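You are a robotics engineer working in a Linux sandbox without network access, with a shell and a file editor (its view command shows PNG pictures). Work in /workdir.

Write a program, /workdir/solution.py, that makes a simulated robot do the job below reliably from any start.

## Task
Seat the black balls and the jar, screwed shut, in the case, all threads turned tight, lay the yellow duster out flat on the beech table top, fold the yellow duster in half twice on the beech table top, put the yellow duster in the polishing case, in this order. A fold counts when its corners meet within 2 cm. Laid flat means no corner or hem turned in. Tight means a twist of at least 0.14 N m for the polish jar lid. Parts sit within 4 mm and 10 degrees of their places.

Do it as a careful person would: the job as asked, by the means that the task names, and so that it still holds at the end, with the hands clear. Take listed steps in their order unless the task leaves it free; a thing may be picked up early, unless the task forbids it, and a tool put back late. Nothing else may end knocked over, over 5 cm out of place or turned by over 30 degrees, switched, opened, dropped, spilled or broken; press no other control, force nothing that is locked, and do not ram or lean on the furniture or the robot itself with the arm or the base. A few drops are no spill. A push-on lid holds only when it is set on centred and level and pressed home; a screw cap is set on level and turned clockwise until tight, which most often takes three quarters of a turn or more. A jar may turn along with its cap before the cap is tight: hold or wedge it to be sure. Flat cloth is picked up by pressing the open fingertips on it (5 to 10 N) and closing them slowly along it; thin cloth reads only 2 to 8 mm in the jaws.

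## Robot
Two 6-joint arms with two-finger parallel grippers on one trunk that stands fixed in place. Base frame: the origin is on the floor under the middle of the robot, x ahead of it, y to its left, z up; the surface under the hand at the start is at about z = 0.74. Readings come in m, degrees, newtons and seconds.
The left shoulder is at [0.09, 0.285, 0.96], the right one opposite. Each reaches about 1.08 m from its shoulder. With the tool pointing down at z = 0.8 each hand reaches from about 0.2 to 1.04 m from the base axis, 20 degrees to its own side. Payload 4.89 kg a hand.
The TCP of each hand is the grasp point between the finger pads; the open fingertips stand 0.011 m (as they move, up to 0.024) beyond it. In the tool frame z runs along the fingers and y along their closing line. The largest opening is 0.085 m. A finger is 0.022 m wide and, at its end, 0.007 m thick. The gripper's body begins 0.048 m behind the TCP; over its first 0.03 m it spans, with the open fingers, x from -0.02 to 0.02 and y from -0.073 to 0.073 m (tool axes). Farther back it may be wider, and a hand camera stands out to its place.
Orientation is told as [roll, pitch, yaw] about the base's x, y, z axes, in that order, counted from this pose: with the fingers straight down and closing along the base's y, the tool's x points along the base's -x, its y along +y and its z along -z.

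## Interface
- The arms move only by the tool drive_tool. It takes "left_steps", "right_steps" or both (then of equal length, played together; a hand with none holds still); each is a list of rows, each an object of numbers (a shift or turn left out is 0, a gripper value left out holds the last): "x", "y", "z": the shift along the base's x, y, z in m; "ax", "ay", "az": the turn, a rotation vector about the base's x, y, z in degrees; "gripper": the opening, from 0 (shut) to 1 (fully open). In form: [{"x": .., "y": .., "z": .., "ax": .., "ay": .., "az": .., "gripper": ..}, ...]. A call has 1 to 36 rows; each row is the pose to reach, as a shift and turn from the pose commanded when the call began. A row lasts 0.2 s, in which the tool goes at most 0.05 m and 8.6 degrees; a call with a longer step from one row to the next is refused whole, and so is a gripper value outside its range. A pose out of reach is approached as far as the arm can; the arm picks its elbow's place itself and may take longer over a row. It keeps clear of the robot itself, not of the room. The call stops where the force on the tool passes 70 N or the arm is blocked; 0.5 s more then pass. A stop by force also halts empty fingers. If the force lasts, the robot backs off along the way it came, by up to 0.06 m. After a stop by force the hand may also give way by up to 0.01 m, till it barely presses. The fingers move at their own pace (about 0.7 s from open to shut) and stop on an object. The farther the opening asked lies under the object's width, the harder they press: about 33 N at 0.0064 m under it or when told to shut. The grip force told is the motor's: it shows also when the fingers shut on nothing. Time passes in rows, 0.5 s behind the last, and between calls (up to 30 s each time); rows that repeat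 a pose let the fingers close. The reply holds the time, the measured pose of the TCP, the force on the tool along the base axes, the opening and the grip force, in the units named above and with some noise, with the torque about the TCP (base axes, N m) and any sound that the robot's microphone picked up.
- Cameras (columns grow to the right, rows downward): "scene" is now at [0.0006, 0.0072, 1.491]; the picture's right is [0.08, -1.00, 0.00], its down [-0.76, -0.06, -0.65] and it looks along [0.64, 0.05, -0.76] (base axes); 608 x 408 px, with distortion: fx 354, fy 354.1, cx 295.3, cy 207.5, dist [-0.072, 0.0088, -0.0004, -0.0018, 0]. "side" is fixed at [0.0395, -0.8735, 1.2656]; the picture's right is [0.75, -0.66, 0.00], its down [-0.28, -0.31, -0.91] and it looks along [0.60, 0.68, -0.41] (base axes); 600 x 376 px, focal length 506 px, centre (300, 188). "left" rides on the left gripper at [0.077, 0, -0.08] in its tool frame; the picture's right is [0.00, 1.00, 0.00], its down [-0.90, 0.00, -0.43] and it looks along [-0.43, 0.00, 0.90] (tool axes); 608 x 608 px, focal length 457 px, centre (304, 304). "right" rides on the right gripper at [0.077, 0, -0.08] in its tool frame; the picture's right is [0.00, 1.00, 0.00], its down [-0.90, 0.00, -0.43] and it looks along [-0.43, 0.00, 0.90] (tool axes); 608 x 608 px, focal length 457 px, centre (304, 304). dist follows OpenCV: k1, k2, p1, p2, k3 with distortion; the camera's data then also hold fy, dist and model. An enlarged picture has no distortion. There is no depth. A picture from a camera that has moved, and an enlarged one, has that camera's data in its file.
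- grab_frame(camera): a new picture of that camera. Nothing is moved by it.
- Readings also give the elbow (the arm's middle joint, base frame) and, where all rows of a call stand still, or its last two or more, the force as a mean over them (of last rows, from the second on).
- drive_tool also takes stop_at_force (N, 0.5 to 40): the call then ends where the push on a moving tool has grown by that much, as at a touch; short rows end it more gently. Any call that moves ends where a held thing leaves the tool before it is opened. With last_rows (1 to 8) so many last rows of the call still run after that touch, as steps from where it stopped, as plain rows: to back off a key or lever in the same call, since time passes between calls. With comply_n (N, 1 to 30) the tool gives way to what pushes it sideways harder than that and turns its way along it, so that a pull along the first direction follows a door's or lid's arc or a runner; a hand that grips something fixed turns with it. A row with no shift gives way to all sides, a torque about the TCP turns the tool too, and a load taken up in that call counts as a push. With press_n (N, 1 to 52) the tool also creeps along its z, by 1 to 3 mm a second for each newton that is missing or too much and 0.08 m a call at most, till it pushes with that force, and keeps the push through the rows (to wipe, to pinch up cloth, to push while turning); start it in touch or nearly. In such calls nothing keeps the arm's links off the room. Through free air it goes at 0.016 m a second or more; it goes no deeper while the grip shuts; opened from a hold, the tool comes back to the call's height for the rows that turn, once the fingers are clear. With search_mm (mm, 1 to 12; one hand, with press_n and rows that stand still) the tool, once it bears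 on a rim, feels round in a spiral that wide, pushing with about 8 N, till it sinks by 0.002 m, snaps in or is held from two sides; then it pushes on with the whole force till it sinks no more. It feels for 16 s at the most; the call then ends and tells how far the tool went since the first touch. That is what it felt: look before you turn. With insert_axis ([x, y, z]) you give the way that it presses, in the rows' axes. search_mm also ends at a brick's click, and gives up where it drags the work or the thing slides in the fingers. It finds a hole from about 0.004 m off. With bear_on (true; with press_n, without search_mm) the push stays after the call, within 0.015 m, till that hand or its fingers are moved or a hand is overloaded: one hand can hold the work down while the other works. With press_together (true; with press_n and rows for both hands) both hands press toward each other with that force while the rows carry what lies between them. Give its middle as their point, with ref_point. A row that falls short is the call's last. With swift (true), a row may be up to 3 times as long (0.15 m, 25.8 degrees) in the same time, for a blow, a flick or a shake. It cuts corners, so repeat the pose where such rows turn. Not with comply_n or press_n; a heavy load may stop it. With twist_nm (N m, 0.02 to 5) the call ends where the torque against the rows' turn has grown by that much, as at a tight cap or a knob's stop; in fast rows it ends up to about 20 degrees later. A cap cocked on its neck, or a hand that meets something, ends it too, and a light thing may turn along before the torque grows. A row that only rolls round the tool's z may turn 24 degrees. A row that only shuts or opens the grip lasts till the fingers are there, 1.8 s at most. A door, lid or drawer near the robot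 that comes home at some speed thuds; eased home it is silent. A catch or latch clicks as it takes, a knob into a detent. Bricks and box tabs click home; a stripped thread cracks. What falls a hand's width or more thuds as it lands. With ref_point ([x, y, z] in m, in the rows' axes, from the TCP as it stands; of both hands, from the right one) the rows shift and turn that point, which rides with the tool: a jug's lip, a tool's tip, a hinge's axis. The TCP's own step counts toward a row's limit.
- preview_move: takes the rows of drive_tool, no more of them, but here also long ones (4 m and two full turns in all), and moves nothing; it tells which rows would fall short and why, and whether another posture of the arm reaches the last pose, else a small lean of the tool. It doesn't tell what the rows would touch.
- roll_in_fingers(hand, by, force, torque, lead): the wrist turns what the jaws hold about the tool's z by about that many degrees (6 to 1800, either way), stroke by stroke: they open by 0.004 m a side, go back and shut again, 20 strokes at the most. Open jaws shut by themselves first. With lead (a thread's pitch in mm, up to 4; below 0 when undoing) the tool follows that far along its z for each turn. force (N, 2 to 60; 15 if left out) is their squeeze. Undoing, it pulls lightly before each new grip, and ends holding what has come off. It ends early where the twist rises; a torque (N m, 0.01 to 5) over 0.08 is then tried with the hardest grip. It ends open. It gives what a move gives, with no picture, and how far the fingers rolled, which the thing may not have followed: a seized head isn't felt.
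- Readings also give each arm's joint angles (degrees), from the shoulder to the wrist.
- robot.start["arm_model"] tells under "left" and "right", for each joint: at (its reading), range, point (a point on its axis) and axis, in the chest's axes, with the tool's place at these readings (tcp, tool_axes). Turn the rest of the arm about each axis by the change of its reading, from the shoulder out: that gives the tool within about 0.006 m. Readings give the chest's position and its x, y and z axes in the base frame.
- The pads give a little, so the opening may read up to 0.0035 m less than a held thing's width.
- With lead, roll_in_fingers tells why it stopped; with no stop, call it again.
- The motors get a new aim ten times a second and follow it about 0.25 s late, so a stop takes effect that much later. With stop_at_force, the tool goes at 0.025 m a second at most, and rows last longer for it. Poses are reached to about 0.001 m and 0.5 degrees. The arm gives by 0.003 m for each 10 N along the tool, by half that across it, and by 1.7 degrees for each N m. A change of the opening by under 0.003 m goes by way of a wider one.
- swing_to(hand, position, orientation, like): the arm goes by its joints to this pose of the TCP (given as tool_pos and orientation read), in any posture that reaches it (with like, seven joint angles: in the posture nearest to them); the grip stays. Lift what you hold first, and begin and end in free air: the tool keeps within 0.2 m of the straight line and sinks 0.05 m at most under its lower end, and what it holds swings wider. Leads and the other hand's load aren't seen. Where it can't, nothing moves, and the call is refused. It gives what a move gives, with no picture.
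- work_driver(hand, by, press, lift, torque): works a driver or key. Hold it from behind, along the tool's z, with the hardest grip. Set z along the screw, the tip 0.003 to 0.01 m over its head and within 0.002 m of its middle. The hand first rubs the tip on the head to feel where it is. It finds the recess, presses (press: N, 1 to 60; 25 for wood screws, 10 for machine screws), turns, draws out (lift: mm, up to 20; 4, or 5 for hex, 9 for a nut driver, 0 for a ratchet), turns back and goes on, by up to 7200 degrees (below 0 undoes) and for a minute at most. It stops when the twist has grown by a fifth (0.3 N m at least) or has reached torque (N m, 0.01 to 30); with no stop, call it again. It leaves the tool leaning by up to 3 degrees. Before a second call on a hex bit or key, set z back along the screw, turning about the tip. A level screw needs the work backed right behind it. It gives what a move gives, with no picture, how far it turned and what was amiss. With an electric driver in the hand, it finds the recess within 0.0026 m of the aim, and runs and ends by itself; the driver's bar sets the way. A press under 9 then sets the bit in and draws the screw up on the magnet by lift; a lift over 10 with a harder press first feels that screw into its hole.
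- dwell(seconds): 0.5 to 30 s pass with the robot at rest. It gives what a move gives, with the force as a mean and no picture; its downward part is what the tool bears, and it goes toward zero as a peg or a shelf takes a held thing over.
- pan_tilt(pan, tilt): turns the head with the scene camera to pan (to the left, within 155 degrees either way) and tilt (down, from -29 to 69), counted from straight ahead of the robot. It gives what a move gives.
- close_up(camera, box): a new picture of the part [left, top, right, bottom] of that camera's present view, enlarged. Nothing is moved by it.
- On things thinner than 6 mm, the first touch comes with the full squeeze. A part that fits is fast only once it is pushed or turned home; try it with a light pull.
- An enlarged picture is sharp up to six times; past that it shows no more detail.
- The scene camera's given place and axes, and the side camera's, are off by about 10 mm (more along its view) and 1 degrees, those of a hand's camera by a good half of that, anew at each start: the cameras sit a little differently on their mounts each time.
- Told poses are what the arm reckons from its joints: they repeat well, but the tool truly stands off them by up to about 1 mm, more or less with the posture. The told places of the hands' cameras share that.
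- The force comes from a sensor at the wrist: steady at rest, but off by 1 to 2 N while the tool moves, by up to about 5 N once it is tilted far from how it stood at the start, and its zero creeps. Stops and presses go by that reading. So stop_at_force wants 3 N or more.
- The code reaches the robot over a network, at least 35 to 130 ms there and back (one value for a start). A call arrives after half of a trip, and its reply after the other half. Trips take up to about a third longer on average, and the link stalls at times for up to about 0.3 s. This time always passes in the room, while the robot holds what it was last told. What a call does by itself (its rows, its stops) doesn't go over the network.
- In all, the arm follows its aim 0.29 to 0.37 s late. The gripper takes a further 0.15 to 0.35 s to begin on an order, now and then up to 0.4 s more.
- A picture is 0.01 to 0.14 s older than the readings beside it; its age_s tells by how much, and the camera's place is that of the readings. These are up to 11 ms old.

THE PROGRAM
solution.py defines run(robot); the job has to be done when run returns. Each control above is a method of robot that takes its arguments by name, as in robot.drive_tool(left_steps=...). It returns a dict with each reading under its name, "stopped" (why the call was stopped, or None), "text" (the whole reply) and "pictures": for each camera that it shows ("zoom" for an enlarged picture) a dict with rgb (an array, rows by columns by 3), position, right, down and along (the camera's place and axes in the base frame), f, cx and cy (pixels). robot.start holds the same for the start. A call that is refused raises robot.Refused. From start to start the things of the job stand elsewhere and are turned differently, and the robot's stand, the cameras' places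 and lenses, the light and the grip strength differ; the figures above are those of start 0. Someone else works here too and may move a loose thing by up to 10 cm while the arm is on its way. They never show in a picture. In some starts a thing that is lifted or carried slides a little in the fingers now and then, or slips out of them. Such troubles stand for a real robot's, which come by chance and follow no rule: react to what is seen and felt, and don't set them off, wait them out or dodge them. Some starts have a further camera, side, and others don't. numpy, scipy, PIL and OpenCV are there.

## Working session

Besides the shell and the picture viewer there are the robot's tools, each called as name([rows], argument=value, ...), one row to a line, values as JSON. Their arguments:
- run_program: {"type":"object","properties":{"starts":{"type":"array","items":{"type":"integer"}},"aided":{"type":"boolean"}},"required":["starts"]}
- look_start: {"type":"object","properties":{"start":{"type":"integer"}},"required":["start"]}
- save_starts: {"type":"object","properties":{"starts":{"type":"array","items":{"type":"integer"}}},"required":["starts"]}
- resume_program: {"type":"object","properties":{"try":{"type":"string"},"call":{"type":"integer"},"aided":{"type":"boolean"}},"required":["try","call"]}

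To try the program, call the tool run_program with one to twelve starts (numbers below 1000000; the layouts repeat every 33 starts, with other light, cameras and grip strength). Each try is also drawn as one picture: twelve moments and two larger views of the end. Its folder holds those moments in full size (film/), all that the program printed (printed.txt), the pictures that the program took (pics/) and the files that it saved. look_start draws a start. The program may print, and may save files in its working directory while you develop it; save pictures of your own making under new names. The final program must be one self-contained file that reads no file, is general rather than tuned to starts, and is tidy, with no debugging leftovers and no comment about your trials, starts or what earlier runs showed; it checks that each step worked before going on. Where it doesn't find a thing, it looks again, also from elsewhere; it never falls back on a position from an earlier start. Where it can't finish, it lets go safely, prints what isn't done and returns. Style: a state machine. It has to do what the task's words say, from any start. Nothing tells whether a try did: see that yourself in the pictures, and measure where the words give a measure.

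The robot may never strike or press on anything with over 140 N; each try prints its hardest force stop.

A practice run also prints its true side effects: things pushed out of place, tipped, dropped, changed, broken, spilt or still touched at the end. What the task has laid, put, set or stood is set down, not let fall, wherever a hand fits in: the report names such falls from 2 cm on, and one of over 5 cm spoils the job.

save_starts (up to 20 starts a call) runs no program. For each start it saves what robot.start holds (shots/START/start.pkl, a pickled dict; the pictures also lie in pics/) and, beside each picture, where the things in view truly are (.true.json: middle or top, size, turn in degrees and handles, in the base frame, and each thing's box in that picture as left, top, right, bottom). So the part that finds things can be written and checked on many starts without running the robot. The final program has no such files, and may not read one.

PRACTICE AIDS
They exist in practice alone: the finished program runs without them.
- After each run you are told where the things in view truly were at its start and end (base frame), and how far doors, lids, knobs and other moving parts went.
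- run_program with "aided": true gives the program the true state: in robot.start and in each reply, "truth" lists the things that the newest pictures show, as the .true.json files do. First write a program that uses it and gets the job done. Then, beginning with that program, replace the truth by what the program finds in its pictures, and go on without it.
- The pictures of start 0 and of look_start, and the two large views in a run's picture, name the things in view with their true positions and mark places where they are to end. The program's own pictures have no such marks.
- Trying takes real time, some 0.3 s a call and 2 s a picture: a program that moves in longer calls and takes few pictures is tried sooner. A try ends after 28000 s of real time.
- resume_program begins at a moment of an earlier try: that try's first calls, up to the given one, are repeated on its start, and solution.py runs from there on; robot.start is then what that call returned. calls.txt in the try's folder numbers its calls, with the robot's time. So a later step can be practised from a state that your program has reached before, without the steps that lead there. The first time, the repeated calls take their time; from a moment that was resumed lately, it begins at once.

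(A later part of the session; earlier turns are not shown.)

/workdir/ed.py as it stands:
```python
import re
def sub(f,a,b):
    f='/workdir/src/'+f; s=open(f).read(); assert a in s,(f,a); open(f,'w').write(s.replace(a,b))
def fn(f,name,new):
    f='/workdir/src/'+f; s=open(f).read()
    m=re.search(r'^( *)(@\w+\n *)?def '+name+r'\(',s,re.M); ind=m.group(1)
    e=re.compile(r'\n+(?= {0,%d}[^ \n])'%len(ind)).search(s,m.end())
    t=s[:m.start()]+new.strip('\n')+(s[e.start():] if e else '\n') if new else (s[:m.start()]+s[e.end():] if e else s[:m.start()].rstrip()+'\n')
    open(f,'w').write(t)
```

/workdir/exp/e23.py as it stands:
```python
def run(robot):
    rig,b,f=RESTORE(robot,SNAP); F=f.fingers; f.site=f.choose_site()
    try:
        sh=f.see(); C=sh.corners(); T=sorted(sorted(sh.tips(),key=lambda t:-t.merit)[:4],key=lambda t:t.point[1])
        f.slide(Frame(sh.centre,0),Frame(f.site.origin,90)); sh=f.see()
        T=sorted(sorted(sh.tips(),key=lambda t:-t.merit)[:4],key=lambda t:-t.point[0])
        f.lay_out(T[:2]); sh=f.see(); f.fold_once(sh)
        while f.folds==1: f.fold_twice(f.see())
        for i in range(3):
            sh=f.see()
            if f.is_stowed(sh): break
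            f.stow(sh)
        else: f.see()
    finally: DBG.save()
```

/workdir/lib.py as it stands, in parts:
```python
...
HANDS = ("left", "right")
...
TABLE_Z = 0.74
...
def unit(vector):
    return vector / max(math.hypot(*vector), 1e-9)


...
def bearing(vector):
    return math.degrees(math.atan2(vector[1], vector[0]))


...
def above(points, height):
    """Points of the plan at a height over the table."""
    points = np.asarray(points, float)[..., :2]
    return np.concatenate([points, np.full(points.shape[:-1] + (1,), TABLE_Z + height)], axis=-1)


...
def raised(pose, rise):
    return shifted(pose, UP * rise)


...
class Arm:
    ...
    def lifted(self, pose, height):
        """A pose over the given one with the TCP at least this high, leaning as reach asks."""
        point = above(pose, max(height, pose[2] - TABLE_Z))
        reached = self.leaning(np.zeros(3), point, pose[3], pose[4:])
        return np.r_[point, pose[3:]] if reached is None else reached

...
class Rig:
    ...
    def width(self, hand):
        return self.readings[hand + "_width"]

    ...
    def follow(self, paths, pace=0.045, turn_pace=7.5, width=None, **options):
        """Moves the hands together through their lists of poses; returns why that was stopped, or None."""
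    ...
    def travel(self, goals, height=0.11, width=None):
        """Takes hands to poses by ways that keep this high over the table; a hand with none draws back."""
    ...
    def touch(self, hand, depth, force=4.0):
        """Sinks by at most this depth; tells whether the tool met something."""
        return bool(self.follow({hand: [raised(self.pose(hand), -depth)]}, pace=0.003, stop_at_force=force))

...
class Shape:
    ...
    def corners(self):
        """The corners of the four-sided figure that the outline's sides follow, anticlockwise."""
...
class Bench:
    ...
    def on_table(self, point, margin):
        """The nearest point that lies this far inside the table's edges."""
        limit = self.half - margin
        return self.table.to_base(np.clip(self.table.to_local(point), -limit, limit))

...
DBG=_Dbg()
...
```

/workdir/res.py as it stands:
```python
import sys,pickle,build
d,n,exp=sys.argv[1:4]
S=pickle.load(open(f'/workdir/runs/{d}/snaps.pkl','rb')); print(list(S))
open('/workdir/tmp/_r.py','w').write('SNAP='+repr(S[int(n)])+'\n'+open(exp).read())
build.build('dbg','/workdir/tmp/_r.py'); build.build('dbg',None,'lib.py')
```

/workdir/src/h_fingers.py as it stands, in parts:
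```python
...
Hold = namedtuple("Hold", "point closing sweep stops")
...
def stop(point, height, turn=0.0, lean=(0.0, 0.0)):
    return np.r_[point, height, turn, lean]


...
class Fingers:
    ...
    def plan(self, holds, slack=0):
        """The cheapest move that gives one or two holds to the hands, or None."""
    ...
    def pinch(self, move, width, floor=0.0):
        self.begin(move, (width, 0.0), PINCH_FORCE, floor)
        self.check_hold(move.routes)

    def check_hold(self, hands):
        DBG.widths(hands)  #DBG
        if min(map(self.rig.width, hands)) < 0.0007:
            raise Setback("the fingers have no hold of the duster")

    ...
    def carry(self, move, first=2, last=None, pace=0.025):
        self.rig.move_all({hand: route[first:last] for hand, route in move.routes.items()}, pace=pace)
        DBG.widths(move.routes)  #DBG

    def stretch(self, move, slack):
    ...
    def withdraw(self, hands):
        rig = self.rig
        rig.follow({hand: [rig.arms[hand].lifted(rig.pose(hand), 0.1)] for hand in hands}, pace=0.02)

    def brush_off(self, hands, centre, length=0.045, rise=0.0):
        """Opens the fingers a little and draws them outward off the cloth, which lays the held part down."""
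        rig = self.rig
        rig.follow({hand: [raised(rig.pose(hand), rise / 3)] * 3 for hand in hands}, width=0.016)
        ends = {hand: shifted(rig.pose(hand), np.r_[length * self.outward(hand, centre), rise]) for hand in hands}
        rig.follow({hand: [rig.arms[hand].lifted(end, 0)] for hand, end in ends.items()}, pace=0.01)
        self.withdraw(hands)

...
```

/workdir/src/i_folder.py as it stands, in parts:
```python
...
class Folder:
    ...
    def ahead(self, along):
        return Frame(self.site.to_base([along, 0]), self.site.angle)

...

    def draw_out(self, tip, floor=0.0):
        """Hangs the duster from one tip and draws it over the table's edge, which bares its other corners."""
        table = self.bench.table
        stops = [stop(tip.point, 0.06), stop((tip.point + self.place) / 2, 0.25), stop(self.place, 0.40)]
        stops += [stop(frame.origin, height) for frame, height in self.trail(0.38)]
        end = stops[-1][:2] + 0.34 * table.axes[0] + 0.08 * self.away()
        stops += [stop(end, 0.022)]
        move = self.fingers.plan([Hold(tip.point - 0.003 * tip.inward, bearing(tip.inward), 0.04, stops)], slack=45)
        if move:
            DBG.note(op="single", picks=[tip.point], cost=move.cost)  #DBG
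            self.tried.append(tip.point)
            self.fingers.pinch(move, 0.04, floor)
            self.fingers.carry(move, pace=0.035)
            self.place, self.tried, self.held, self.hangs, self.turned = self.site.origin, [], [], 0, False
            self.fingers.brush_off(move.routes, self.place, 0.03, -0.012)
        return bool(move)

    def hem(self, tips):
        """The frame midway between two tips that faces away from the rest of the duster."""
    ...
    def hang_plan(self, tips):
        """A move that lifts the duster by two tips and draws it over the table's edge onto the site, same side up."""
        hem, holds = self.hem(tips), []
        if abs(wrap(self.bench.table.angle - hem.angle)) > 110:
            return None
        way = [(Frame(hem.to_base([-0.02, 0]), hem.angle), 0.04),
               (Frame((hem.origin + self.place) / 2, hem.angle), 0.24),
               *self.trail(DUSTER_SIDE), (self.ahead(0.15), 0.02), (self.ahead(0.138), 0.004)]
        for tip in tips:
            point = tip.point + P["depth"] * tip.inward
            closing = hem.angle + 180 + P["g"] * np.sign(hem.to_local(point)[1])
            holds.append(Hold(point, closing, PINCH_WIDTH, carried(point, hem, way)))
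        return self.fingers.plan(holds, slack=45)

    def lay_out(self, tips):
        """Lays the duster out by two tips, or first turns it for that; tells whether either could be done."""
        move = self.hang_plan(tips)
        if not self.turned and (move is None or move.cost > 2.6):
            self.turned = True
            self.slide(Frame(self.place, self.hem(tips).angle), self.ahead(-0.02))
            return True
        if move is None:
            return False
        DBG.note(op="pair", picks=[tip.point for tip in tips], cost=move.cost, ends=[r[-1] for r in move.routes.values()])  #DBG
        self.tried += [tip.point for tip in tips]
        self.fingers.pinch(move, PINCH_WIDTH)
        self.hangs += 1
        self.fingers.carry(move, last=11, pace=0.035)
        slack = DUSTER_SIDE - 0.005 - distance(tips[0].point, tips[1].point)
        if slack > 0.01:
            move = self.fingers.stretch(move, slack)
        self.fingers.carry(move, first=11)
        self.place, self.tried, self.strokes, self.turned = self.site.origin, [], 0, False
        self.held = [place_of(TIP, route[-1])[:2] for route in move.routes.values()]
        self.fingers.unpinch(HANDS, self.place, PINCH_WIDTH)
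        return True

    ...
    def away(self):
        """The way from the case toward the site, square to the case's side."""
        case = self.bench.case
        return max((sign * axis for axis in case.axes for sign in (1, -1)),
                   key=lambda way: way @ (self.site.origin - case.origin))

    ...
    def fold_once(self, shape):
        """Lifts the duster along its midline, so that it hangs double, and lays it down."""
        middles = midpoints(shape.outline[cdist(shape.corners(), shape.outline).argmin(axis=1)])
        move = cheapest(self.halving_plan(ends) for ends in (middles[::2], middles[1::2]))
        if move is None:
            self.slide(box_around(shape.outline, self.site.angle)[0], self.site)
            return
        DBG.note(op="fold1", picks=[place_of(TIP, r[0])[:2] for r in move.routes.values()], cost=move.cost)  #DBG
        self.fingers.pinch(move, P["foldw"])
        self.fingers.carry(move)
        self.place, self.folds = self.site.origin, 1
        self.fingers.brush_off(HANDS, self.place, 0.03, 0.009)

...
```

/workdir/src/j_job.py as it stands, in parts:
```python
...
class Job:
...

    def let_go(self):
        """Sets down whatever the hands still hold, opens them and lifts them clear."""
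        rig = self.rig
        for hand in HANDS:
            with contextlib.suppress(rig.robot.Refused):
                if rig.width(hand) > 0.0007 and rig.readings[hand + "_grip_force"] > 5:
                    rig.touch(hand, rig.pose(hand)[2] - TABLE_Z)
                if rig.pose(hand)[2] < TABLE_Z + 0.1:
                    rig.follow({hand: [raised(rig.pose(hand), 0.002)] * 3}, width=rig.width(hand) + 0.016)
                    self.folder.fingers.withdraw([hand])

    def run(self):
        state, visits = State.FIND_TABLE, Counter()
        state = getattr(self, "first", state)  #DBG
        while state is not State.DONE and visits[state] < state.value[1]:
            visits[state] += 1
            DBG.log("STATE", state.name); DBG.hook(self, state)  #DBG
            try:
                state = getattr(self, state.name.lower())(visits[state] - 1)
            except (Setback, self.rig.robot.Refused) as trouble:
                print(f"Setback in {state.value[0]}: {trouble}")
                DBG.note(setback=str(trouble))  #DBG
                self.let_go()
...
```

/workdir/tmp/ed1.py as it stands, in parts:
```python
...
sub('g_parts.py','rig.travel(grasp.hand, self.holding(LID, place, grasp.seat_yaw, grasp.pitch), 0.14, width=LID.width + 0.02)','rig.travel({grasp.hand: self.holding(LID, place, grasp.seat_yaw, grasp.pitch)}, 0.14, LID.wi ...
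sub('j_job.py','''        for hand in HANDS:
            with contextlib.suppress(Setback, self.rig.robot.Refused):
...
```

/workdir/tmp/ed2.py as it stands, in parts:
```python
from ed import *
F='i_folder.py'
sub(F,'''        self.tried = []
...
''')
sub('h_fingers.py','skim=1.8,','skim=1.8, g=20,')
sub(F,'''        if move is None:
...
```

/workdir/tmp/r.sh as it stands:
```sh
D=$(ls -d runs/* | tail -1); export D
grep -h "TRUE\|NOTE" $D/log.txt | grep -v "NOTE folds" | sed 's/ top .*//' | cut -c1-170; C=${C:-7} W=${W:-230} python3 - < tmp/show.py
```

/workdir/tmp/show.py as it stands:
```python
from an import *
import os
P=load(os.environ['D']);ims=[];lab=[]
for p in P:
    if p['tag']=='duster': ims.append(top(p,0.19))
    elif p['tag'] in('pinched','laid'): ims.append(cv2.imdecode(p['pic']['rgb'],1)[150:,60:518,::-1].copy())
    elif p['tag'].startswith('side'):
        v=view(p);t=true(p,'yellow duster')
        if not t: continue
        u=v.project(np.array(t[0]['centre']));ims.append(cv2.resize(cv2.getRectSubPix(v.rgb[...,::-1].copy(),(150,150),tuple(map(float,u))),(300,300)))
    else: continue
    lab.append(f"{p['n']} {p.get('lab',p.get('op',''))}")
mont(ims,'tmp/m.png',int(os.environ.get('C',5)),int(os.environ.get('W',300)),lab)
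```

View /workdir/tmp/m.png

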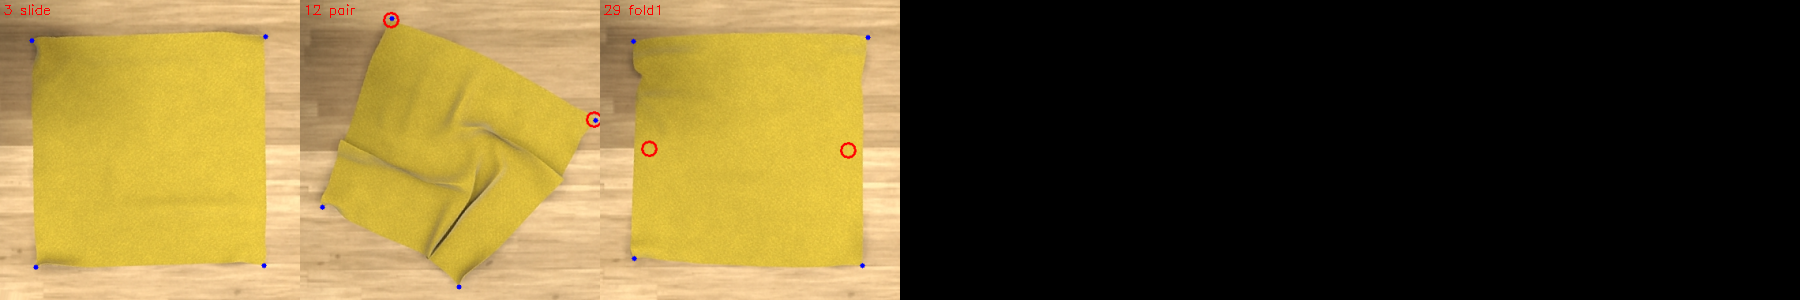

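```bash
cd /workdir && tail -32 runs/034_start78/log.txt | cut -c1-330; grep -h "left the tool" runs/0[12]*/log.txt runs/03*/log.txt | grep drive_tool | cut -c1-260
```

```text
#12 t393.5 NOTE folds 0 cover 0.7769
#12 t393.5 NOTE op pair picks [[0.869, 0.1911], [0.7432, -0.066]] cost 0.3062 ends [[0.7912, 0.23, 0.7678, -70.0, 0.0, -0.0], [0.7935, -0.0082, 0.7678, 70.0, 0.0, 0.0]]
#13 t399.1   . drive_tool {'left_steps': 15, 'right_steps': 15} l [0.8374, 0.1881, 0.8595] [-96.4, -0.0, -0.2] w 0.0361 g 0.0000 F [-0.4, 0.2, -0.2] Tz -0.0100 r [0.7275, -0.0388, 0.8592] [43.9, 0.0, 0.1] w 0.0364 g 0.1000 F [-0.1, 0.3, -0.5] Tz 0.0200 
#14 t400.8   . drive_tool {'left_steps': 5, 'right_steps': 5} l [0.8368, 0.1883, 0.7784] [-95.9, 0.3, -0.1] w 0.0361 g 0.1000 F [-0.5, 0.3, 0.0] Tz -0.0100 r [0.7299, -0.0383, 0.7779] [43.8, -0.1, 0.1] w 0.0364 g 0.1000 F [0.0, 0.2, -0.1] Tz 0.0200 
#15 t402.8   . drive_tool {'left_steps': 12, 'stop_at_force': 4.0} l [0.8368, 0.1882, 0.7646] [-95.9, 0.3, -0.1] w 0.0364 g 0.3000 F [-0.4, -0.1, 0.6] Tz -0.0100 stopped in row 7 (left hand): the force on the tool changed by as much as was asked; the commanded pose now lies on the row's line, as far along as the tool got
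#16 t404.7   . drive_tool {'right_steps': 12, 'stop_at_force': 4.0} r [0.7303, -0.0379, 0.7643] [43.9, -0.1, 0.1] w 0.0364 g 0.6000 F [-0.1, 0.1, 1.1] Tz 0.0000 stopped in row 7 (right hand): the force on the tool changed by as much as was asked; the commanded pose now lies on the row's line, as far along as the tool got
#17 t406.4   . drive_tool {'left_steps': 5, 'right_steps': 5, 'press_n': 7} l [0.8372, 0.1881, 0.7643] [-95.9, 0.3, -0.0] w 0.0367 g 1.1000 F [-2.0, 0.0, 7.0] Tz 0.0000 r [0.7303, -0.0379, 0.764] [43.8, 0.1, 0.1] w 0.0367 g 0.6000 F [-1.2, -0.1, 7.7] Tz 0.0100 
#18 t409.9   . drive_tool {'left_steps': 12, 'right_steps': 12, 'press_n': 7} l [0.8203, 0.19, 0.7658] [-95.9, 0.5, 0.0] w 0.0020 g 13.6000 F [1.2, -0.7, 6.9] Tz -0.0300 r [0.7184, -0.0254, 0.7658] [43.7, 0.1, -0.1] w 0.0020 g 21.3000 F [2.2, -1.1, 7.3] Tz 0.0100 
#19 t411.3   . drive_tool {'left_steps': 4, 'right_steps': 4} l [0.8184, 0.1897, 0.7685] [-95.9, 0.2, 0.1] w 0.0020 g 14.1000 F [0.2, 0.2, 0.1] Tz -0.0300 r [0.7174, -0.0253, 0.7685] [43.7, -0.2, 0.1] w 0.0020 g 21.8000 F [0.2, 0.2, -0.2] Tz 0.0200 
#20 t416.5   . drive_tool {'left_steps': 22, 'right_steps': 22} l [0.4168, 0.2307, 1.107] [-70.1, 0.2, -0.2] w 0.0020 g 14.0000 F [0.4, -0.1, 0.1] Tz -0.0200 r [0.419, -0.0076, 1.1063] [70.3, 0.1, -0.1] w 0.0020 g 21.8000 F [0.3, 0.6, 0.0] Tz -0.0100 
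#21 t423.6   . drive_tool {'left_steps': 32, 'right_steps': 32} l [0.7915, 0.2297, 0.7681] [-69.7, -0.0, 0.3] w 0.0020 g 13.3000 F [0.5, 0.2, 0.8] Tz -0.0200 r [0.7939, -0.008, 0.768] [69.8, -0.0, 0.4] w 0.0020 g 22.0000 F [1.0, 0.3, 0.4] Tz 0.0300 
#22 t424.8   . drive_tool {'left_steps': 12, 'stop_at_force': 4.0} l [0.7917, 0.2299, 0.766] [-69.7, -0.1, 0.3] w 0.0020 g 13.6000 F [-0.4, 0.1, 1.7] Tz 0.0000 stopped in row 3 (left hand): the force on the tool changed by as much as was asked; the commanded pose now lies on the row's line, as far along as the tool got
#23 t426.0   . drive_tool {'right_steps': 12, 'stop_at_force': 4.0} r [0.7939, -0.0081, 0.7661] [69.8, -0.0, 0.4] w 0.0020 g 22.2000 F [-0.1, 0.3, 0.8] Tz 0.0000 stopped in row 3 (right hand): the force on the tool changed by as much as was asked; the commanded pose now lies on the row's line, as far along as the tool got
#24 t427.6   . drive_tool {'left_steps': 5, 'right_steps': 5, 'press_n': 5} l [0.7917, 0.2298, 0.7657] [-69.7, -0.0, 0.4] w 0.0020 g 13.4000 F [-1.1, 1.2, 4.3] Tz 0.0000 r [0.794, -0.008, 0.7659] [69.8, 0.0, 0.4] w 0.0020 g 22.2000 F [-0.8, 0.2, 5.9] Tz 0.0000 
#25 t431.7   . drive_tool {'left_steps': 12, 'right_steps': 12, 'press_n': 5} l [0.8191, 0.2399, 0.7641] [-69.7, -0.1, 0.3] w 0.0403 g 0.2000 F [-2.2, -0.4, 5.2] Tz -0.0400 r [0.8217, -0.0183, 0.7638] [69.7, 0.1, 0.5] w 0.0409 g 0.8000 F [-1.5, 1.1, 5.6] Tz 0.0300 
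#26 t433.2   . drive_tool {'left_steps': 4, 'right_steps': 4} l [0.8197, 0.2402, 0.8382] [-69.7, -0.0, 0.3] w 0.0400 g 0.0000 F [-0.2, 0.1, -0.1] Tz -0.0300 r [0.8221, -0.0185, 0.8372] [69.7, 0.1, 0.4] w 0.0403 g 0.0000 F [0.4, 0.0, -0.7] Tz 0.0100 
#27 t437.4   . drive_tool {'left_steps': 17, 'right_steps': 17} l [0.7062, 0.1076, 1.1659] [-15.1, -9.7, 2.6] w 0.0851 g 0.1000 F [0.5, 0.2, -0.1] Tz 0.0000 r [0.5237, -0.5441, 1.04] [-31.2, -0.0, 0.4] w 0.0851 g 0.0000 F [-0.6, 0.3, -0.4] Tz 0.0200 
#28 t438.5   . dwell {'seconds': 0.5} 
#29 t438.5   . grab_frame {'camera': 'left'} pic 2
#29 t438.5 TRUE seen [[0.839, 0.258, 0.741], [0.565, 0.254, 0.753], [0.554, -0.032, 0.741], [0.844, -0.039, 0.741]] open 0.9700 top 0.7540 {}
#29 t438.5 NOTE folds 0 cover 0.9814
#29 t438.5 NOTE op fold1 picks [[0.7028, 0.2375], [0.7007, -0.0139]] cost 0.5598
#30 t444.5   . drive_tool {'left_steps': 19, 'right_steps': 19} l [0.7027, 0.2373, 0.859] [-90.0, -0.1, -0.0] w 0.0319 g 0.1000 F [0.0, 0.1, 0.3] Tz -0.0200 r [0.7003, -0.0135, 0.8594] [89.6, 0.2, -0.0] w 0.0316 g 0.0000 F [0.2, 0.3, -0.5] Tz 0.0200 
#31 t446.2   . drive_tool {'left_steps': 5, 'right_steps': 5} l [0.703, 0.2372, 0.7782] [-90.5, -0.1, 0.0] w 0.0319 g 0.1000 F [0.2, -0.4, 0.6] Tz -0.0100 r [0.7016, -0.0144, 0.7781] [89.5, 0.2, -0.0] w 0.0316 g 0.1000 F [0.2, 0.5, -0.3] Tz 0.0100 
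#32 t448.1   . drive_tool {'left_steps': 12, 'stop_at_force': 4.0} l [0.7036, 0.2373, 0.7653] [-90.5, -0.1, 0.1] w 0.0319 g 0.1000 F [-0.1, 0.2, 1.0] Tz -0.0200 stopped in row 7 (left hand): the force on the tool changed by as much as was asked; the commanded pose now lies on the row's line, as far along as the tool got
#33 t450.1   . drive_tool {'right_steps': 12, 'stop_at_force': 4.0} r [0.7017, -0.0142, 0.7648] [89.5, 0.1, -0.0] w 0.0319 g 1.0000 F [0.3, 0.0, 1.2] Tz 0.0100 stopped in row 7 (right hand): the force on the tool changed by as much as was asked; the commanded pose now lies on the row's line, as far along as the tool got
#34 t451.8   . drive_tool {'left_steps': 5, 'right_steps': 5, 'press_n': 7} l [0.7036, 0.2372, 0.765] [-90.5, 0.0, 0.1] w 0.0319 g 0.8000 F [-1.5, 0.5, 6.4] Tz -0.0100 r [0.7018, -0.0142, 0.7647] [89.5, 0.1, -0.0] w 0.0319 g 0.7000 F [-0.6, -0.2, 6.1] Tz 0.0200 
#35 t455.9   . drive_tool {'left_steps': 12, 'right_steps': 12, 'press_n': 7} l [0.7041, 0.2372, 0.7656] [-90.4, 0.1, -0.1] w 0.0011 g 22.0000 F [1.2, 0.6, 5.8] Tz -0.0100 r [0.7019, -0.0139, 0.7654] [89.5, 0.3, -0.0] w 0.0020 g 22.1000 F [-1.3, -0.4, 7.6] Tz 0.0100 
#36 t457.3   . drive_tool {'left_steps': 4, 'right_steps': 4} l [0.7035, 0.2374, 0.7687] [-90.4, -0.1, -0.2] w 0.0011 g 22.0000 F [-0.1, 0.2, -0.1] Tz -0.0100 r [0.7018, -0.0139, 0.769] [89.5, 0.3, 0.1] w 0.0020 g 21.7000 F [-0.2, 0.6, -0.6] Tz -0.0100 
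#37 t465.2   . drive_tool {'left_steps': 36, 'right_steps': 36} l [0.513, 0.236, 0.8231] [-90.1, -21.8, -0.1] w 0.0008 g 21.8000 F [0.6, 0.1, -1.5] Tz 0.0000 r [0.5123, -0.0154, 0.8232] [90.0, -21.9, -0.1] w 0.0020 g 21.8000 F [-0.2, -0.7, 0.5] Tz -0.0100 
#38 t466.7   . drive_tool {'left_steps': 15, 'right_steps': 15} l [0.5458, 0.2347, 0.8184] [-90.1, -34.1, 0.4] w 0.0000 g 17.5000 F [0.0, -0.4, -0.6] Tz -0.0300 r [0.5447, -0.0158, 0.8178] [90.1, -33.9, -0.1] w 0.0020 g 22.3000 F [-1.4, 0.0, 2.6] Tz 0.0500 stopped in row 5 (left hand): the held thing left the tool; the commanded
#38 t466.7 real seconds 161.2268 cpu 2.6089
#78 t620.9   . drive_tool {'left_steps': 8, 'right_steps': 8, 'press_n': 10} l [0.6012, 0.2588, 0.7653] [87.1, 0.2, 0.2] w 0.0020 g 23.9000 F [-0.7, -0.1, 1.3] Tz 0.0000 r [0.587, 0.0056, 0.7655] [86.8, -0.2, 0.2] w 0.0023 g 1.0000 F [-1.2, -0.4, 0.3] Tz 0.000
#54 t82.4   . drive_tool {'right_steps': 24} r [0.6934, -0.1213, 0.8087] [12.1, -0.1, 0.1] w 0.0000 g 22.4000 F [0.0, -0.2, -0.6] Tz 0.0100 stopped in row 12 (right hand): the held thing left the tool; the commanded pose is now the measured one
#222 t468.4   . drive_tool {'right_steps': 36, 'left_steps': 36} l [0.8156, 0.1419, 1.0234] [25.1, -8.9, -4.4] w 0.0024 g 20.9000 F [0.5, 0.3, -0.9] Tz -0.0100 r [0.6305, 0.0673, 1.0216] [25.0, -0.1, 0.4] w 0.0007 g 0.2000 F [0.6, -0.2, -0.4] Tz 0.0100 stopped
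#190 t372.6   . drive_tool {'right_steps': 12, 'left_steps': 12, 'press_n': 9} l [0.5464, 0.2254, 0.7663] [-80.1, 0.4, -0.0] w 0.0095 g 19.5000 F [0.0, -0.9, 1.9] Tz -0.0100 r [0.5858, -0.0088, 0.7661] [99.7, 0.0, 0.5] w 0.0027 g 0.5000 F [0.1, 0.2, 1.9] Tz 0.
#321 t686.3   . drive_tool {'right_steps': 4, 'left_steps': 4} l [0.6038, 0.2205, 0.7691] [-37.2, -0.1, -0.0] w 0.0021 g 16.1000 F [0.7, 0.3, 0.2] Tz -0.0100 r [0.6052, -0.0359, 0.7672] [57.7, 0.3, -0.2] w 0.0000 g 4.6000 F [-0.3, -0.5, 0.2] Tz 0.0200 stopped 
#94 t147.3   . drive_tool {'right_steps': 26} r [0.7999, -0.2829, 0.8169] [0.6, -0.1, -0.2] w 0.0000 g 28.7000 F [-0.1, -0.1, 0.5] Tz -0.0200 stopped in row 21 (right hand): the held thing left the tool; the commanded pose is now the measured one
#131 t207.7   . drive_tool {'right_steps': 10} r [0.8063, -0.2854, 0.8057] [-0.5, -0.1, 0.0] w 0.0000 g 18.7000 F [0.1, 0.2, 0.1] Tz -0.0100 stopped in row 10 (right hand): the held thing left the tool; the commanded pose is now the measured one
#96 t153.9   . drive_tool {'right_steps': 25} r [0.7387, -0.0582, 0.8084] [7.3, -0.1, 0.4] w 0.0000 g 27.2000 F [0.1, -0.5, -0.8] Tz 0.0000 stopped in row 13 (right hand): the held thing left the tool; the commanded pose is now the measured one
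#350 t725.5   . drive_tool {'right_steps': 26, 'left_steps': 26} l [0.8848, 0.2274, 1.0858] [97.8, 1.1, -9.4] w 0.0011 g 33.6000 F [0.1, 0.4, -0.4] Tz -0.0200 r [0.8083, 0.0388, 1.0862] [12.7, 10.3, 3.6] w 0.0000 g 28.1000 F [-1.5, 0.0, -0.2] Tz -0.0400 stoppe
#405 t846.8   . drive_tool {'left_steps': 1} l [0.8084, 0.033, 0.7689] [-128.0, -6.1, -8.0] w 0.0269 g 0.1000 F [0.2, 0.4, -0.1] Tz -0.0100 stopped in row 1 (right hand): the held thing left the tool; the commanded pose is now the measured one
#540 t1135.7   . drive_tool {'left_steps': 5} l [0.7313, 0.0358, 0.774] [-0.4, 0.5, 0.3] w 0.0804 g 0.1000 F [-0.6, -0.1, 0.2] Tz -0.0200 stopped in row 3 (left hand): the held thing left the tool; the commanded pose is now the measured one
#432 t916.1   . drive_tool {'left_steps': 4, 'right_steps': 4} l [0.5326, 0.0002, 0.7676] [28.9, -0.1, 0.0] w 0.0000 g 1.0000 F [0.2, -0.4, -0.2] Tz -0.0100 r [0.767, -0.0254, 0.7687] [123.0, -5.7, 8.4] w 0.0019 g 17.3000 F [1.0, -0.4, 0.3] Tz 0.0000 stopped i
#413 t881.0   . drive_tool {'left_steps': 5} l [0.6296, -0.1144, 0.772] [0.4, 0.3, -0.3] w 0.0832 g 0.0000 F [0.0, -0.6, -0.1] Tz 0.0400 stopped in row 3 (left hand): the held thing left the tool; the commanded pose is now the measured one
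#258 t481.0   . drive_tool {'left_steps': 28, 'right_steps': 28} l [0.7809, 0.2225, 0.9573] [-136.2, -7.4, -7.1] w 0.0020 g 40.8000 F [-0.2, 0.2, -0.4] Tz 0.0300 r [0.7768, -0.0009, 0.956] [-40.0, 0.7, 0.3] w 0.0000 g 15.2000 F [-1.2, -0.7, -0.9] Tz -0.0200 st
#132 t874.0   . drive_tool {'left_steps': 5, 'right_steps': 5} l [0.6987, 0.1261, 0.7777] [-82.3, 1.3, -9.8] w 0.0832 g 0.1000 F [-0.8, 0.6, 0.4] Tz -0.0200 r [0.7199, 0.014, 0.7769] [97.7, 0.0, 0.4] w 0.0832 g 0.2000 F [0.4, -0.1, 1.1] Tz -0.0400 stopped in r
#9 t434.4   . drive_tool {'left_steps': 4} l [0.5673, 0.0737, 0.7833] [1.2, 0.3, 0.0] w 0.0431 g 0.1000 F [0.0, 0.8, 0.5] Tz -0.0200 stopped in row 3 (left hand): the held thing left the tool; the commanded pose is now the measured one
#53 t465.7   . drive_tool {'left_steps': 1} l [0.813, 0.2179, 0.7861] [-42.0, 0.2, -0.3] w 0.0596 g 0.0000 F [-0.3, 0.1, 0.2] Tz 0.0000 stopped in row 1 (left hand): the held thing left the tool; the commanded pose is now the measured one
#24 t428.9   . drive_tool {'left_steps': 4} l [0.6224, -0.0159, 0.7682] [-91.0, 0.1, -0.2] w 0.0392 g 0.0000 F [-0.3, 0.3, 0.2] Tz -0.0100 stopped in row 4 (left hand): the held thing left the tool; the commanded pose is now the measured one
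#25 t435.8   . drive_tool {'left_steps': 4} l [0.6356, -0.0061, 0.7974] [-87.3, 0.1, 0.0] w 0.0392 g 0.0000 F [0.2, 0.2, 0.5] Tz -0.0200 stopped in row 4 (left hand): the held thing left the tool; the commanded pose is now the measured one
#56 t506.4   . drive_tool {'right_steps': 4} r [0.6224, 0.2654, 0.768] [92.6, -0.1, -0.1] w 0.0431 g 0.1000 F [-0.2, 0.2, -0.4] Tz 0.0100 stopped in row 4 (right hand): the held thing left the tool; the commanded pose is now the measured one
#92 t582.0   . drive_tool {'left_steps': 4} l [0.6392, -0.0098, 0.7926] [-86.5, 0.1, 0.1] w 0.0227 g 0.0000 F [0.9, 0.5, 0.2] Tz -0.0100 stopped in row 3 (left hand): the held thing left the tool; the commanded pose is now the measured one
#123 t655.1   . drive_tool {'right_steps': 4} r [0.6231, 0.2567, 0.7699] [93.3, 0.0, -0.2] w 0.0227 g 0.0000 F [0.2, 0.8, -0.1] Tz 0.0000 stopped in row 4 (right hand): the held thing left the tool; the commanded pose is now the measured one
#73 t109.6   . drive_tool {'right_steps': 27} r [0.2262, -0.7048, 0.7937] [-80.0, 0.1, 0.1] w 0.0000 g 32.9000 F [0.4, 0.6, 0.4] Tz 0.0000 heard: thud|stopped in row 9 (right hand): the held thing left the tool; the commanded pose is now the measured one
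#299 t619.4   . drive_tool {'right_steps': 4} r [0.8276, -0.2184, 0.7835] [89.6, -0.1, 0.1] w 0.0395 g 0.0000 F [1.1, -0.2, -0.5] Tz 0.0300 stopped in row 3 (right hand): the held thing left the tool; the commanded pose is now the measured one
#350 t787.3   . drive_tool {'right_steps': 4, 'left_steps': 4} l [0.8111, 0.3507, 0.7692] [60.2, 0.0, 0.1] w 0.0020 g 20.7000 F [0.0, 0.1, -0.3] Tz -0.0100 r [0.6886, 0.1282, 0.7682] [60.4, 0.1, 0.0] w 0.0000 g 30.5000 F [0.2, -0.7, -0.7] Tz -0.0200 stopped in
#94 t143.5   . drive_tool {'right_steps': 21} r [0.6851, -0.1069, 0.8092] [26.1, -0.2, 0.0] w 0.0000 g 20.1000 F [-1.9, 1.3, 5.3] Tz 0.0100 stopped in row 10 (right hand): the held thing left the tool; the commanded pose is now the measured one
#109 t166.0   . drive_tool {'right_steps': 25} r [0.7077, -0.153, 0.8159] [52.5, -0.1, -0.1] w 0.0000 g 22.2000 F [0.0, 0.3, -0.9] Tz 0.0000 stopped in row 13 (right hand): the held thing left the tool; the commanded pose is now the measured one
#487 t1216.9   . drive_tool {'left_steps': 4} l [0.6088, -0.0972, 0.7613] [-45.0, -0.3, -0.3] w 0.0732 g 0.1000 F [-0.7, 0.3, -0.5] Tz -0.0200 stopped in row 4 (left hand): the held thing left the tool; the commanded pose is now the measured one
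#15 t398.2   . drive_tool {'left_steps': 4, 'right_steps': 4} l [0.6334, 0.1566, 0.7787] [46.2, -0.1, -0.4] w 0.0361 g 0.2000 F [-0.4, 0.8, 0.3] Tz -0.0200 r [0.8408, -0.0439, 0.7861] [46.5, 0.1, -0.1] w 0.0356 g 0.1000 F [-0.4, 0.1, -0.4] Tz 0.0200 stopped in
#27 t420.9   . drive_tool {'left_steps': 4, 'right_steps': 4} l [0.8305, 0.2316, 0.7836] [-43.2, -0.1, 0.2] w 0.0456 g 0.0000 F [-0.6, 1.4, -1.2] Tz -0.0100 r [0.635, 0.0252, 0.7757] [-43.7, -0.2, 0.1] w 0.0448 g 0.1000 F [0.4, 0.3, -1.5] Tz 0.0200 stopped in 
#38 t466.7   . drive_tool {'left_steps': 15, 'right_steps': 15} l [0.5458, 0.2347, 0.8184] [-90.1, -34.1, 0.4] w 0.0000 g 17.5000 F [0.0, -0.4, -0.6] Tz -0.0300 r [0.5447, -0.0158, 0.8178] [90.1, -33.9, -0.1] w 0.0020 g 22.3000 F [-1.4, 0.0, 2.6] Tz 0.0500 sto
```

View /workdir/runs/034_start78/film.png

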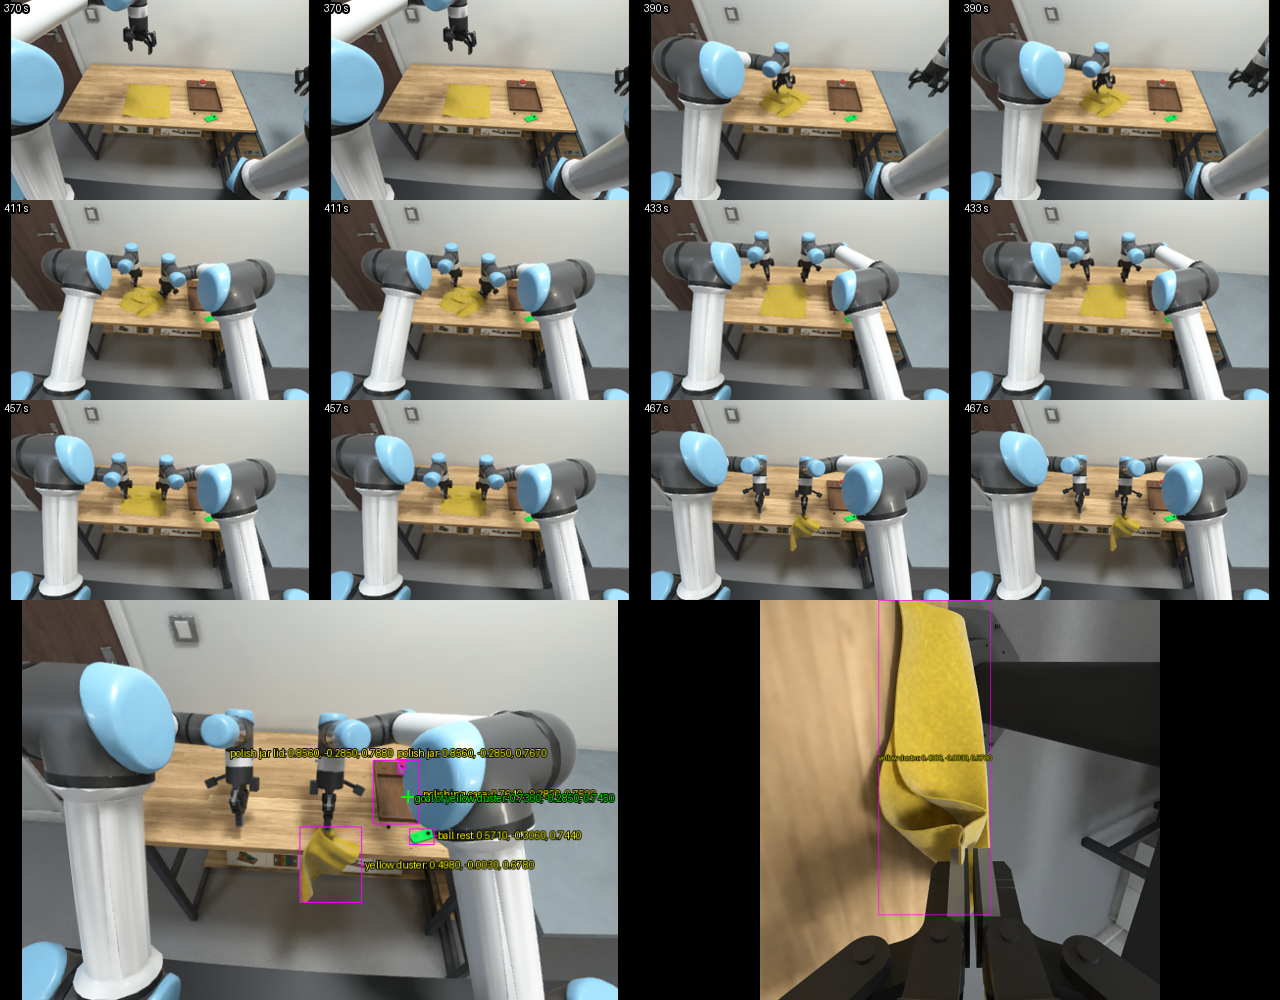

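```bash
cd /workdir && cat > tmp/ed3.py <<'E'
from ed import *
F='i_folder.py'
fn(F,'draw_out','''
    def draw_out(self, tip, floor=0.0):
        """Hangs the duster from one tip and trails it over the site, which bares its other corners."""
        middle = self.site.origin + 0.02 * self.away()
        way = unit(self.bench.table.axes[0] + 0.7 * self.away())
        stops = [stop(tip.point, 0.06), stop((tip.point + self.place) / 2, 0.25)]
        stops += [stop(middle + along * way, height) for along, height in (
            (-0.12, 0.42), (-0.12, 0.39), (0.19, 0.035), (0.24, 0.004))]
        move = self.fingers.plan([Hold(tip.point, bearing(tip.inward), 0.04, stops)], slack=45)
        if move:
            DBG.note(op="single", picks=[tip.point], cost=move.cost)  #DBG
            self.tried.append(tip.point)
            self.fingers.pinch(move, 0.04, floor)
            self.fingers.carry(move, pace=0.035)
            self.place, self.tried, self.held, self.hangs, self.turned = middle + 0.05 * way, [], [], 0, False
            self.fingers.brush_off(move.routes, self.place, 0.03)
        return bool(move)
''')
sub('h_fingers.py','< 0.0007:','< 0.0013:')
sub('h_fingers.py','''        DBG.widths(move.routes)  #DBG
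''','''        if last:
            self.check_hold(move.routes)
''')
sub(F,'self.fingers.carry(move, last=11, pace=0.035)','self.fingers.carry(move, last=7, pace=0.035)')
sub(F,'self.fingers.carry(move, first=11)','self.fingers.carry(move, first=7, pace=0.03)')
sub(F,'hem.angle), 0.24),','hem.angle), 0.28),')
sub(F,'''        self.fingers.carry(move)
        self.place, self.folds = self.site.origin, 1''','''        self.fingers.carry(move, last=7)
        self.fingers.carry(move, first=7)
        self.place, self.folds = self.ahead(-0.035).origin, 1''')
fn('j_job.py','let_go','''
    def let_go(self):
        """Sets down whatever the hands still hold, the duster well inside the table, and lifts them clear."""
        rig = self.rig
        holding = [hand for hand in HANDS if rig.width(hand) > 0.0005 and rig.readings[hand + "_grip_force"] > 5]
        with contextlib.suppress(Setback, rig.robot.Refused):
            poses = {hand: rig.pose(hand) for hand in holding if rig.width(hand) < 0.008}
            if any(pose[2] > TABLE_Z + 0.04 for pose in poses.values()):
                middle = np.mean([pose[:2] for pose in poses.values()], axis=0)
                shift = self.bench.on_table(middle, 0.24) - middle
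                rig.travel({hand: rig.arms[hand].lifted(np.r_[above(pose[:2] + shift, 0), pose[3], 0, 0], 0.09)
                            for hand, pose in poses.items()}, 0.3)
        for hand in HANDS:
            with contextlib.suppress(rig.robot.Refused):
                if hand in holding:
                    rig.touch(hand, rig.pose(hand)[2] - TABLE_Z)
        for hand in HANDS:
            with contextlib.suppress(rig.robot.Refused):
                if rig.pose(hand)[2] < TABLE_Z + 0.1:
                    rig.follow({hand: [raised(rig.pose(hand), 0.002)] * 3}, width=rig.width(hand) + 0.016)
                    self.folder.fingers.withdraw([hand])
''')
E
python3 - < tmp/ed3.py; sed -i '/f.slide(Frame(sh.centre,0)/d' exp/e23.py; python3 res.py 018_start78 182 exp/e23.py
```

```text
[110, 125, 144, 163, 182, 200, 216, 238]
```

resume_program(try="018_start78", call=182, aided=true)

```text
start 78: the program ran to its end; ended at 592 s after 96 calls; force stops 0; side effects: none; picture: runs/035_start78/film.png
truly, at the start (base frame, m): polish jar middle [0.708, -0.464, 0.763], turned -115.0 degrees; black ball middle [0.599, -0.207, 0.746], turned -95.0 degrees; black ball middle [0.578, -0.326, 0.751], turned -79.0 degrees; polish jar lid middle [0.672, -0.104, 0.746], turned -151.0 degrees; yellow duster middle [0.776, 0.351, 0.762], its own corners [[0.786, 0.357, 0.74], [0.767, 0.25, 0.742], [0.723, 0.362, 0.765], [0.825, 0.466, 0.741]], 23% lying open; beech table top top [0.793, 0.03, 0.74], turned 90.0 degrees; polishing case top [0.729, -0.285, 0.745], turned -90.0 degrees; ball rest middle [0.571, -0.306, 0.744], turned 23.0 degrees; polishing case middle [0.763, -0.285, 0.75], turned -90.0 degrees
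truly, at the end (base frame, m): polish jar middle [0.856, -0.285, 0.767], turned -92.0 degrees; black ball middle [0.599, -0.207, 0.746], turned -95.0 degrees; black ball middle [0.578, -0.326, 0.751], turned -79.0 degrees; polish jar lid middle [0.856, -0.285, 0.788], turned 105.0 degrees; yellow duster middle [0.735, -0.278, 0.749], its own corners [[0.822, -0.215, 0.746], [0.814, -0.228, 0.754], [0.795, -0.209, 0.755], [0.802, -0.216, 0.747]], 27% lying open; beech table top top [0.793, 0.03, 0.74], turned 90.0 degrees; polishing case top [0.73, -0.285, 0.745], turned -90.0 degrees; polishing case middle [0.764, -0.285, 0.75], turned -90.0 degrees
truly, parts that move: light switch rocker turns from -7 (shut) to 7 (open) degrees: 7 at the start, 7 to 7 on the way, 7 at the end
```

```bash
cd /workdir; C=6 W=300 bash tmp/r.sh
```

```text
#3 t374.5 TRUE seen [[0.837, -0.05, 0.753], [0.832, 0.24, 0.752], [0.55, 0.236, 0.748], [0.551, -0.052, 0.741]] open 0.9800
#3 t374.5 NOTE op pair picks [[0.842, -0.0507], [0.8373, 0.2408]] cost 0.1644 ends [[0.7918, -0.0121, 0.7678, 70.0, 0.0, 0.0], [0.7978, 0.2289, 0.7678, -70.0, 0.0, -0.0]]
#21 t420.1 TRUE seen [[0.838, -0.037, 0.742], [0.846, 0.254, 0.743], [0.58, 0.275, 0.741], [0.563, -0.016, 0.741]] open 0.9200
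#21 t420.1 NOTE op fold1 picks [[0.7113, 0.2473], [0.7025, -0.0067]] cost 0.6059
#37 t466.9 TRUE seen [[0.6, -0.048, 0.741], [0.588, 0.249, 0.741], [0.616, 0.257, 0.743], [0.615, -0.033, 0.744]] open 0.5400
#37 t466.9 NOTE op slide cost 0.0000
#52 t494.8 TRUE seen [[0.621, 0.355, 0.741], [0.614, 0.65, 0.732], [0.642, 0.654, 0.727], [0.637, 0.369, 0.744]] open 0.5300
#52 t494.8 NOTE op fold2 picks [[0.6922, 0.3605], [0.6906, 0.6469]]
#56 t504.6 TRUE pinched [[0.621, 0.355, 0.741], [0.615, 0.651, 0.737], [0.645, 0.659, 0.742], [0.637, 0.369, 0.744]] open 0.5400
#59 t514.2 TRUE laid [[0.62, 0.354, 0.741], [0.621, 0.37, 0.744], [0.646, 0.361, 0.755], [0.637, 0.367, 0.742]] open 0.2700
#65 t522.1 TRUE seen [[0.62, 0.354, 0.741], [0.621, 0.37, 0.744], [0.644, 0.359, 0.752], [0.637, 0.367, 0.742]] open 0.2700
#65 t522.1 NOTE op slide cost 0.0000
#75 t547.6 TRUE seen [[0.81, 0.065, 0.741], [0.811, 0.049, 0.746], [0.785, 0.063, 0.751], [0.792, 0.054, 0.742]] open 0.2700
#75 t547.6 NOTE op stow picks [[0.7274, -0.0801]]
#87 t574.8 TRUE pinched [[0.813, 0.073, 0.741], [0.815, 0.06, 0.747], [0.785, 0.077, 0.75], [0.793, 0.067, 0.742]] open 0.2700
#95 t591.6 TRUE seen [[0.822, -0.215, 0.746], [0.814, -0.228, 0.754], [0.795, -0.209, 0.755], [0.802, -0.216, 0.747]] open 0.2700
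```

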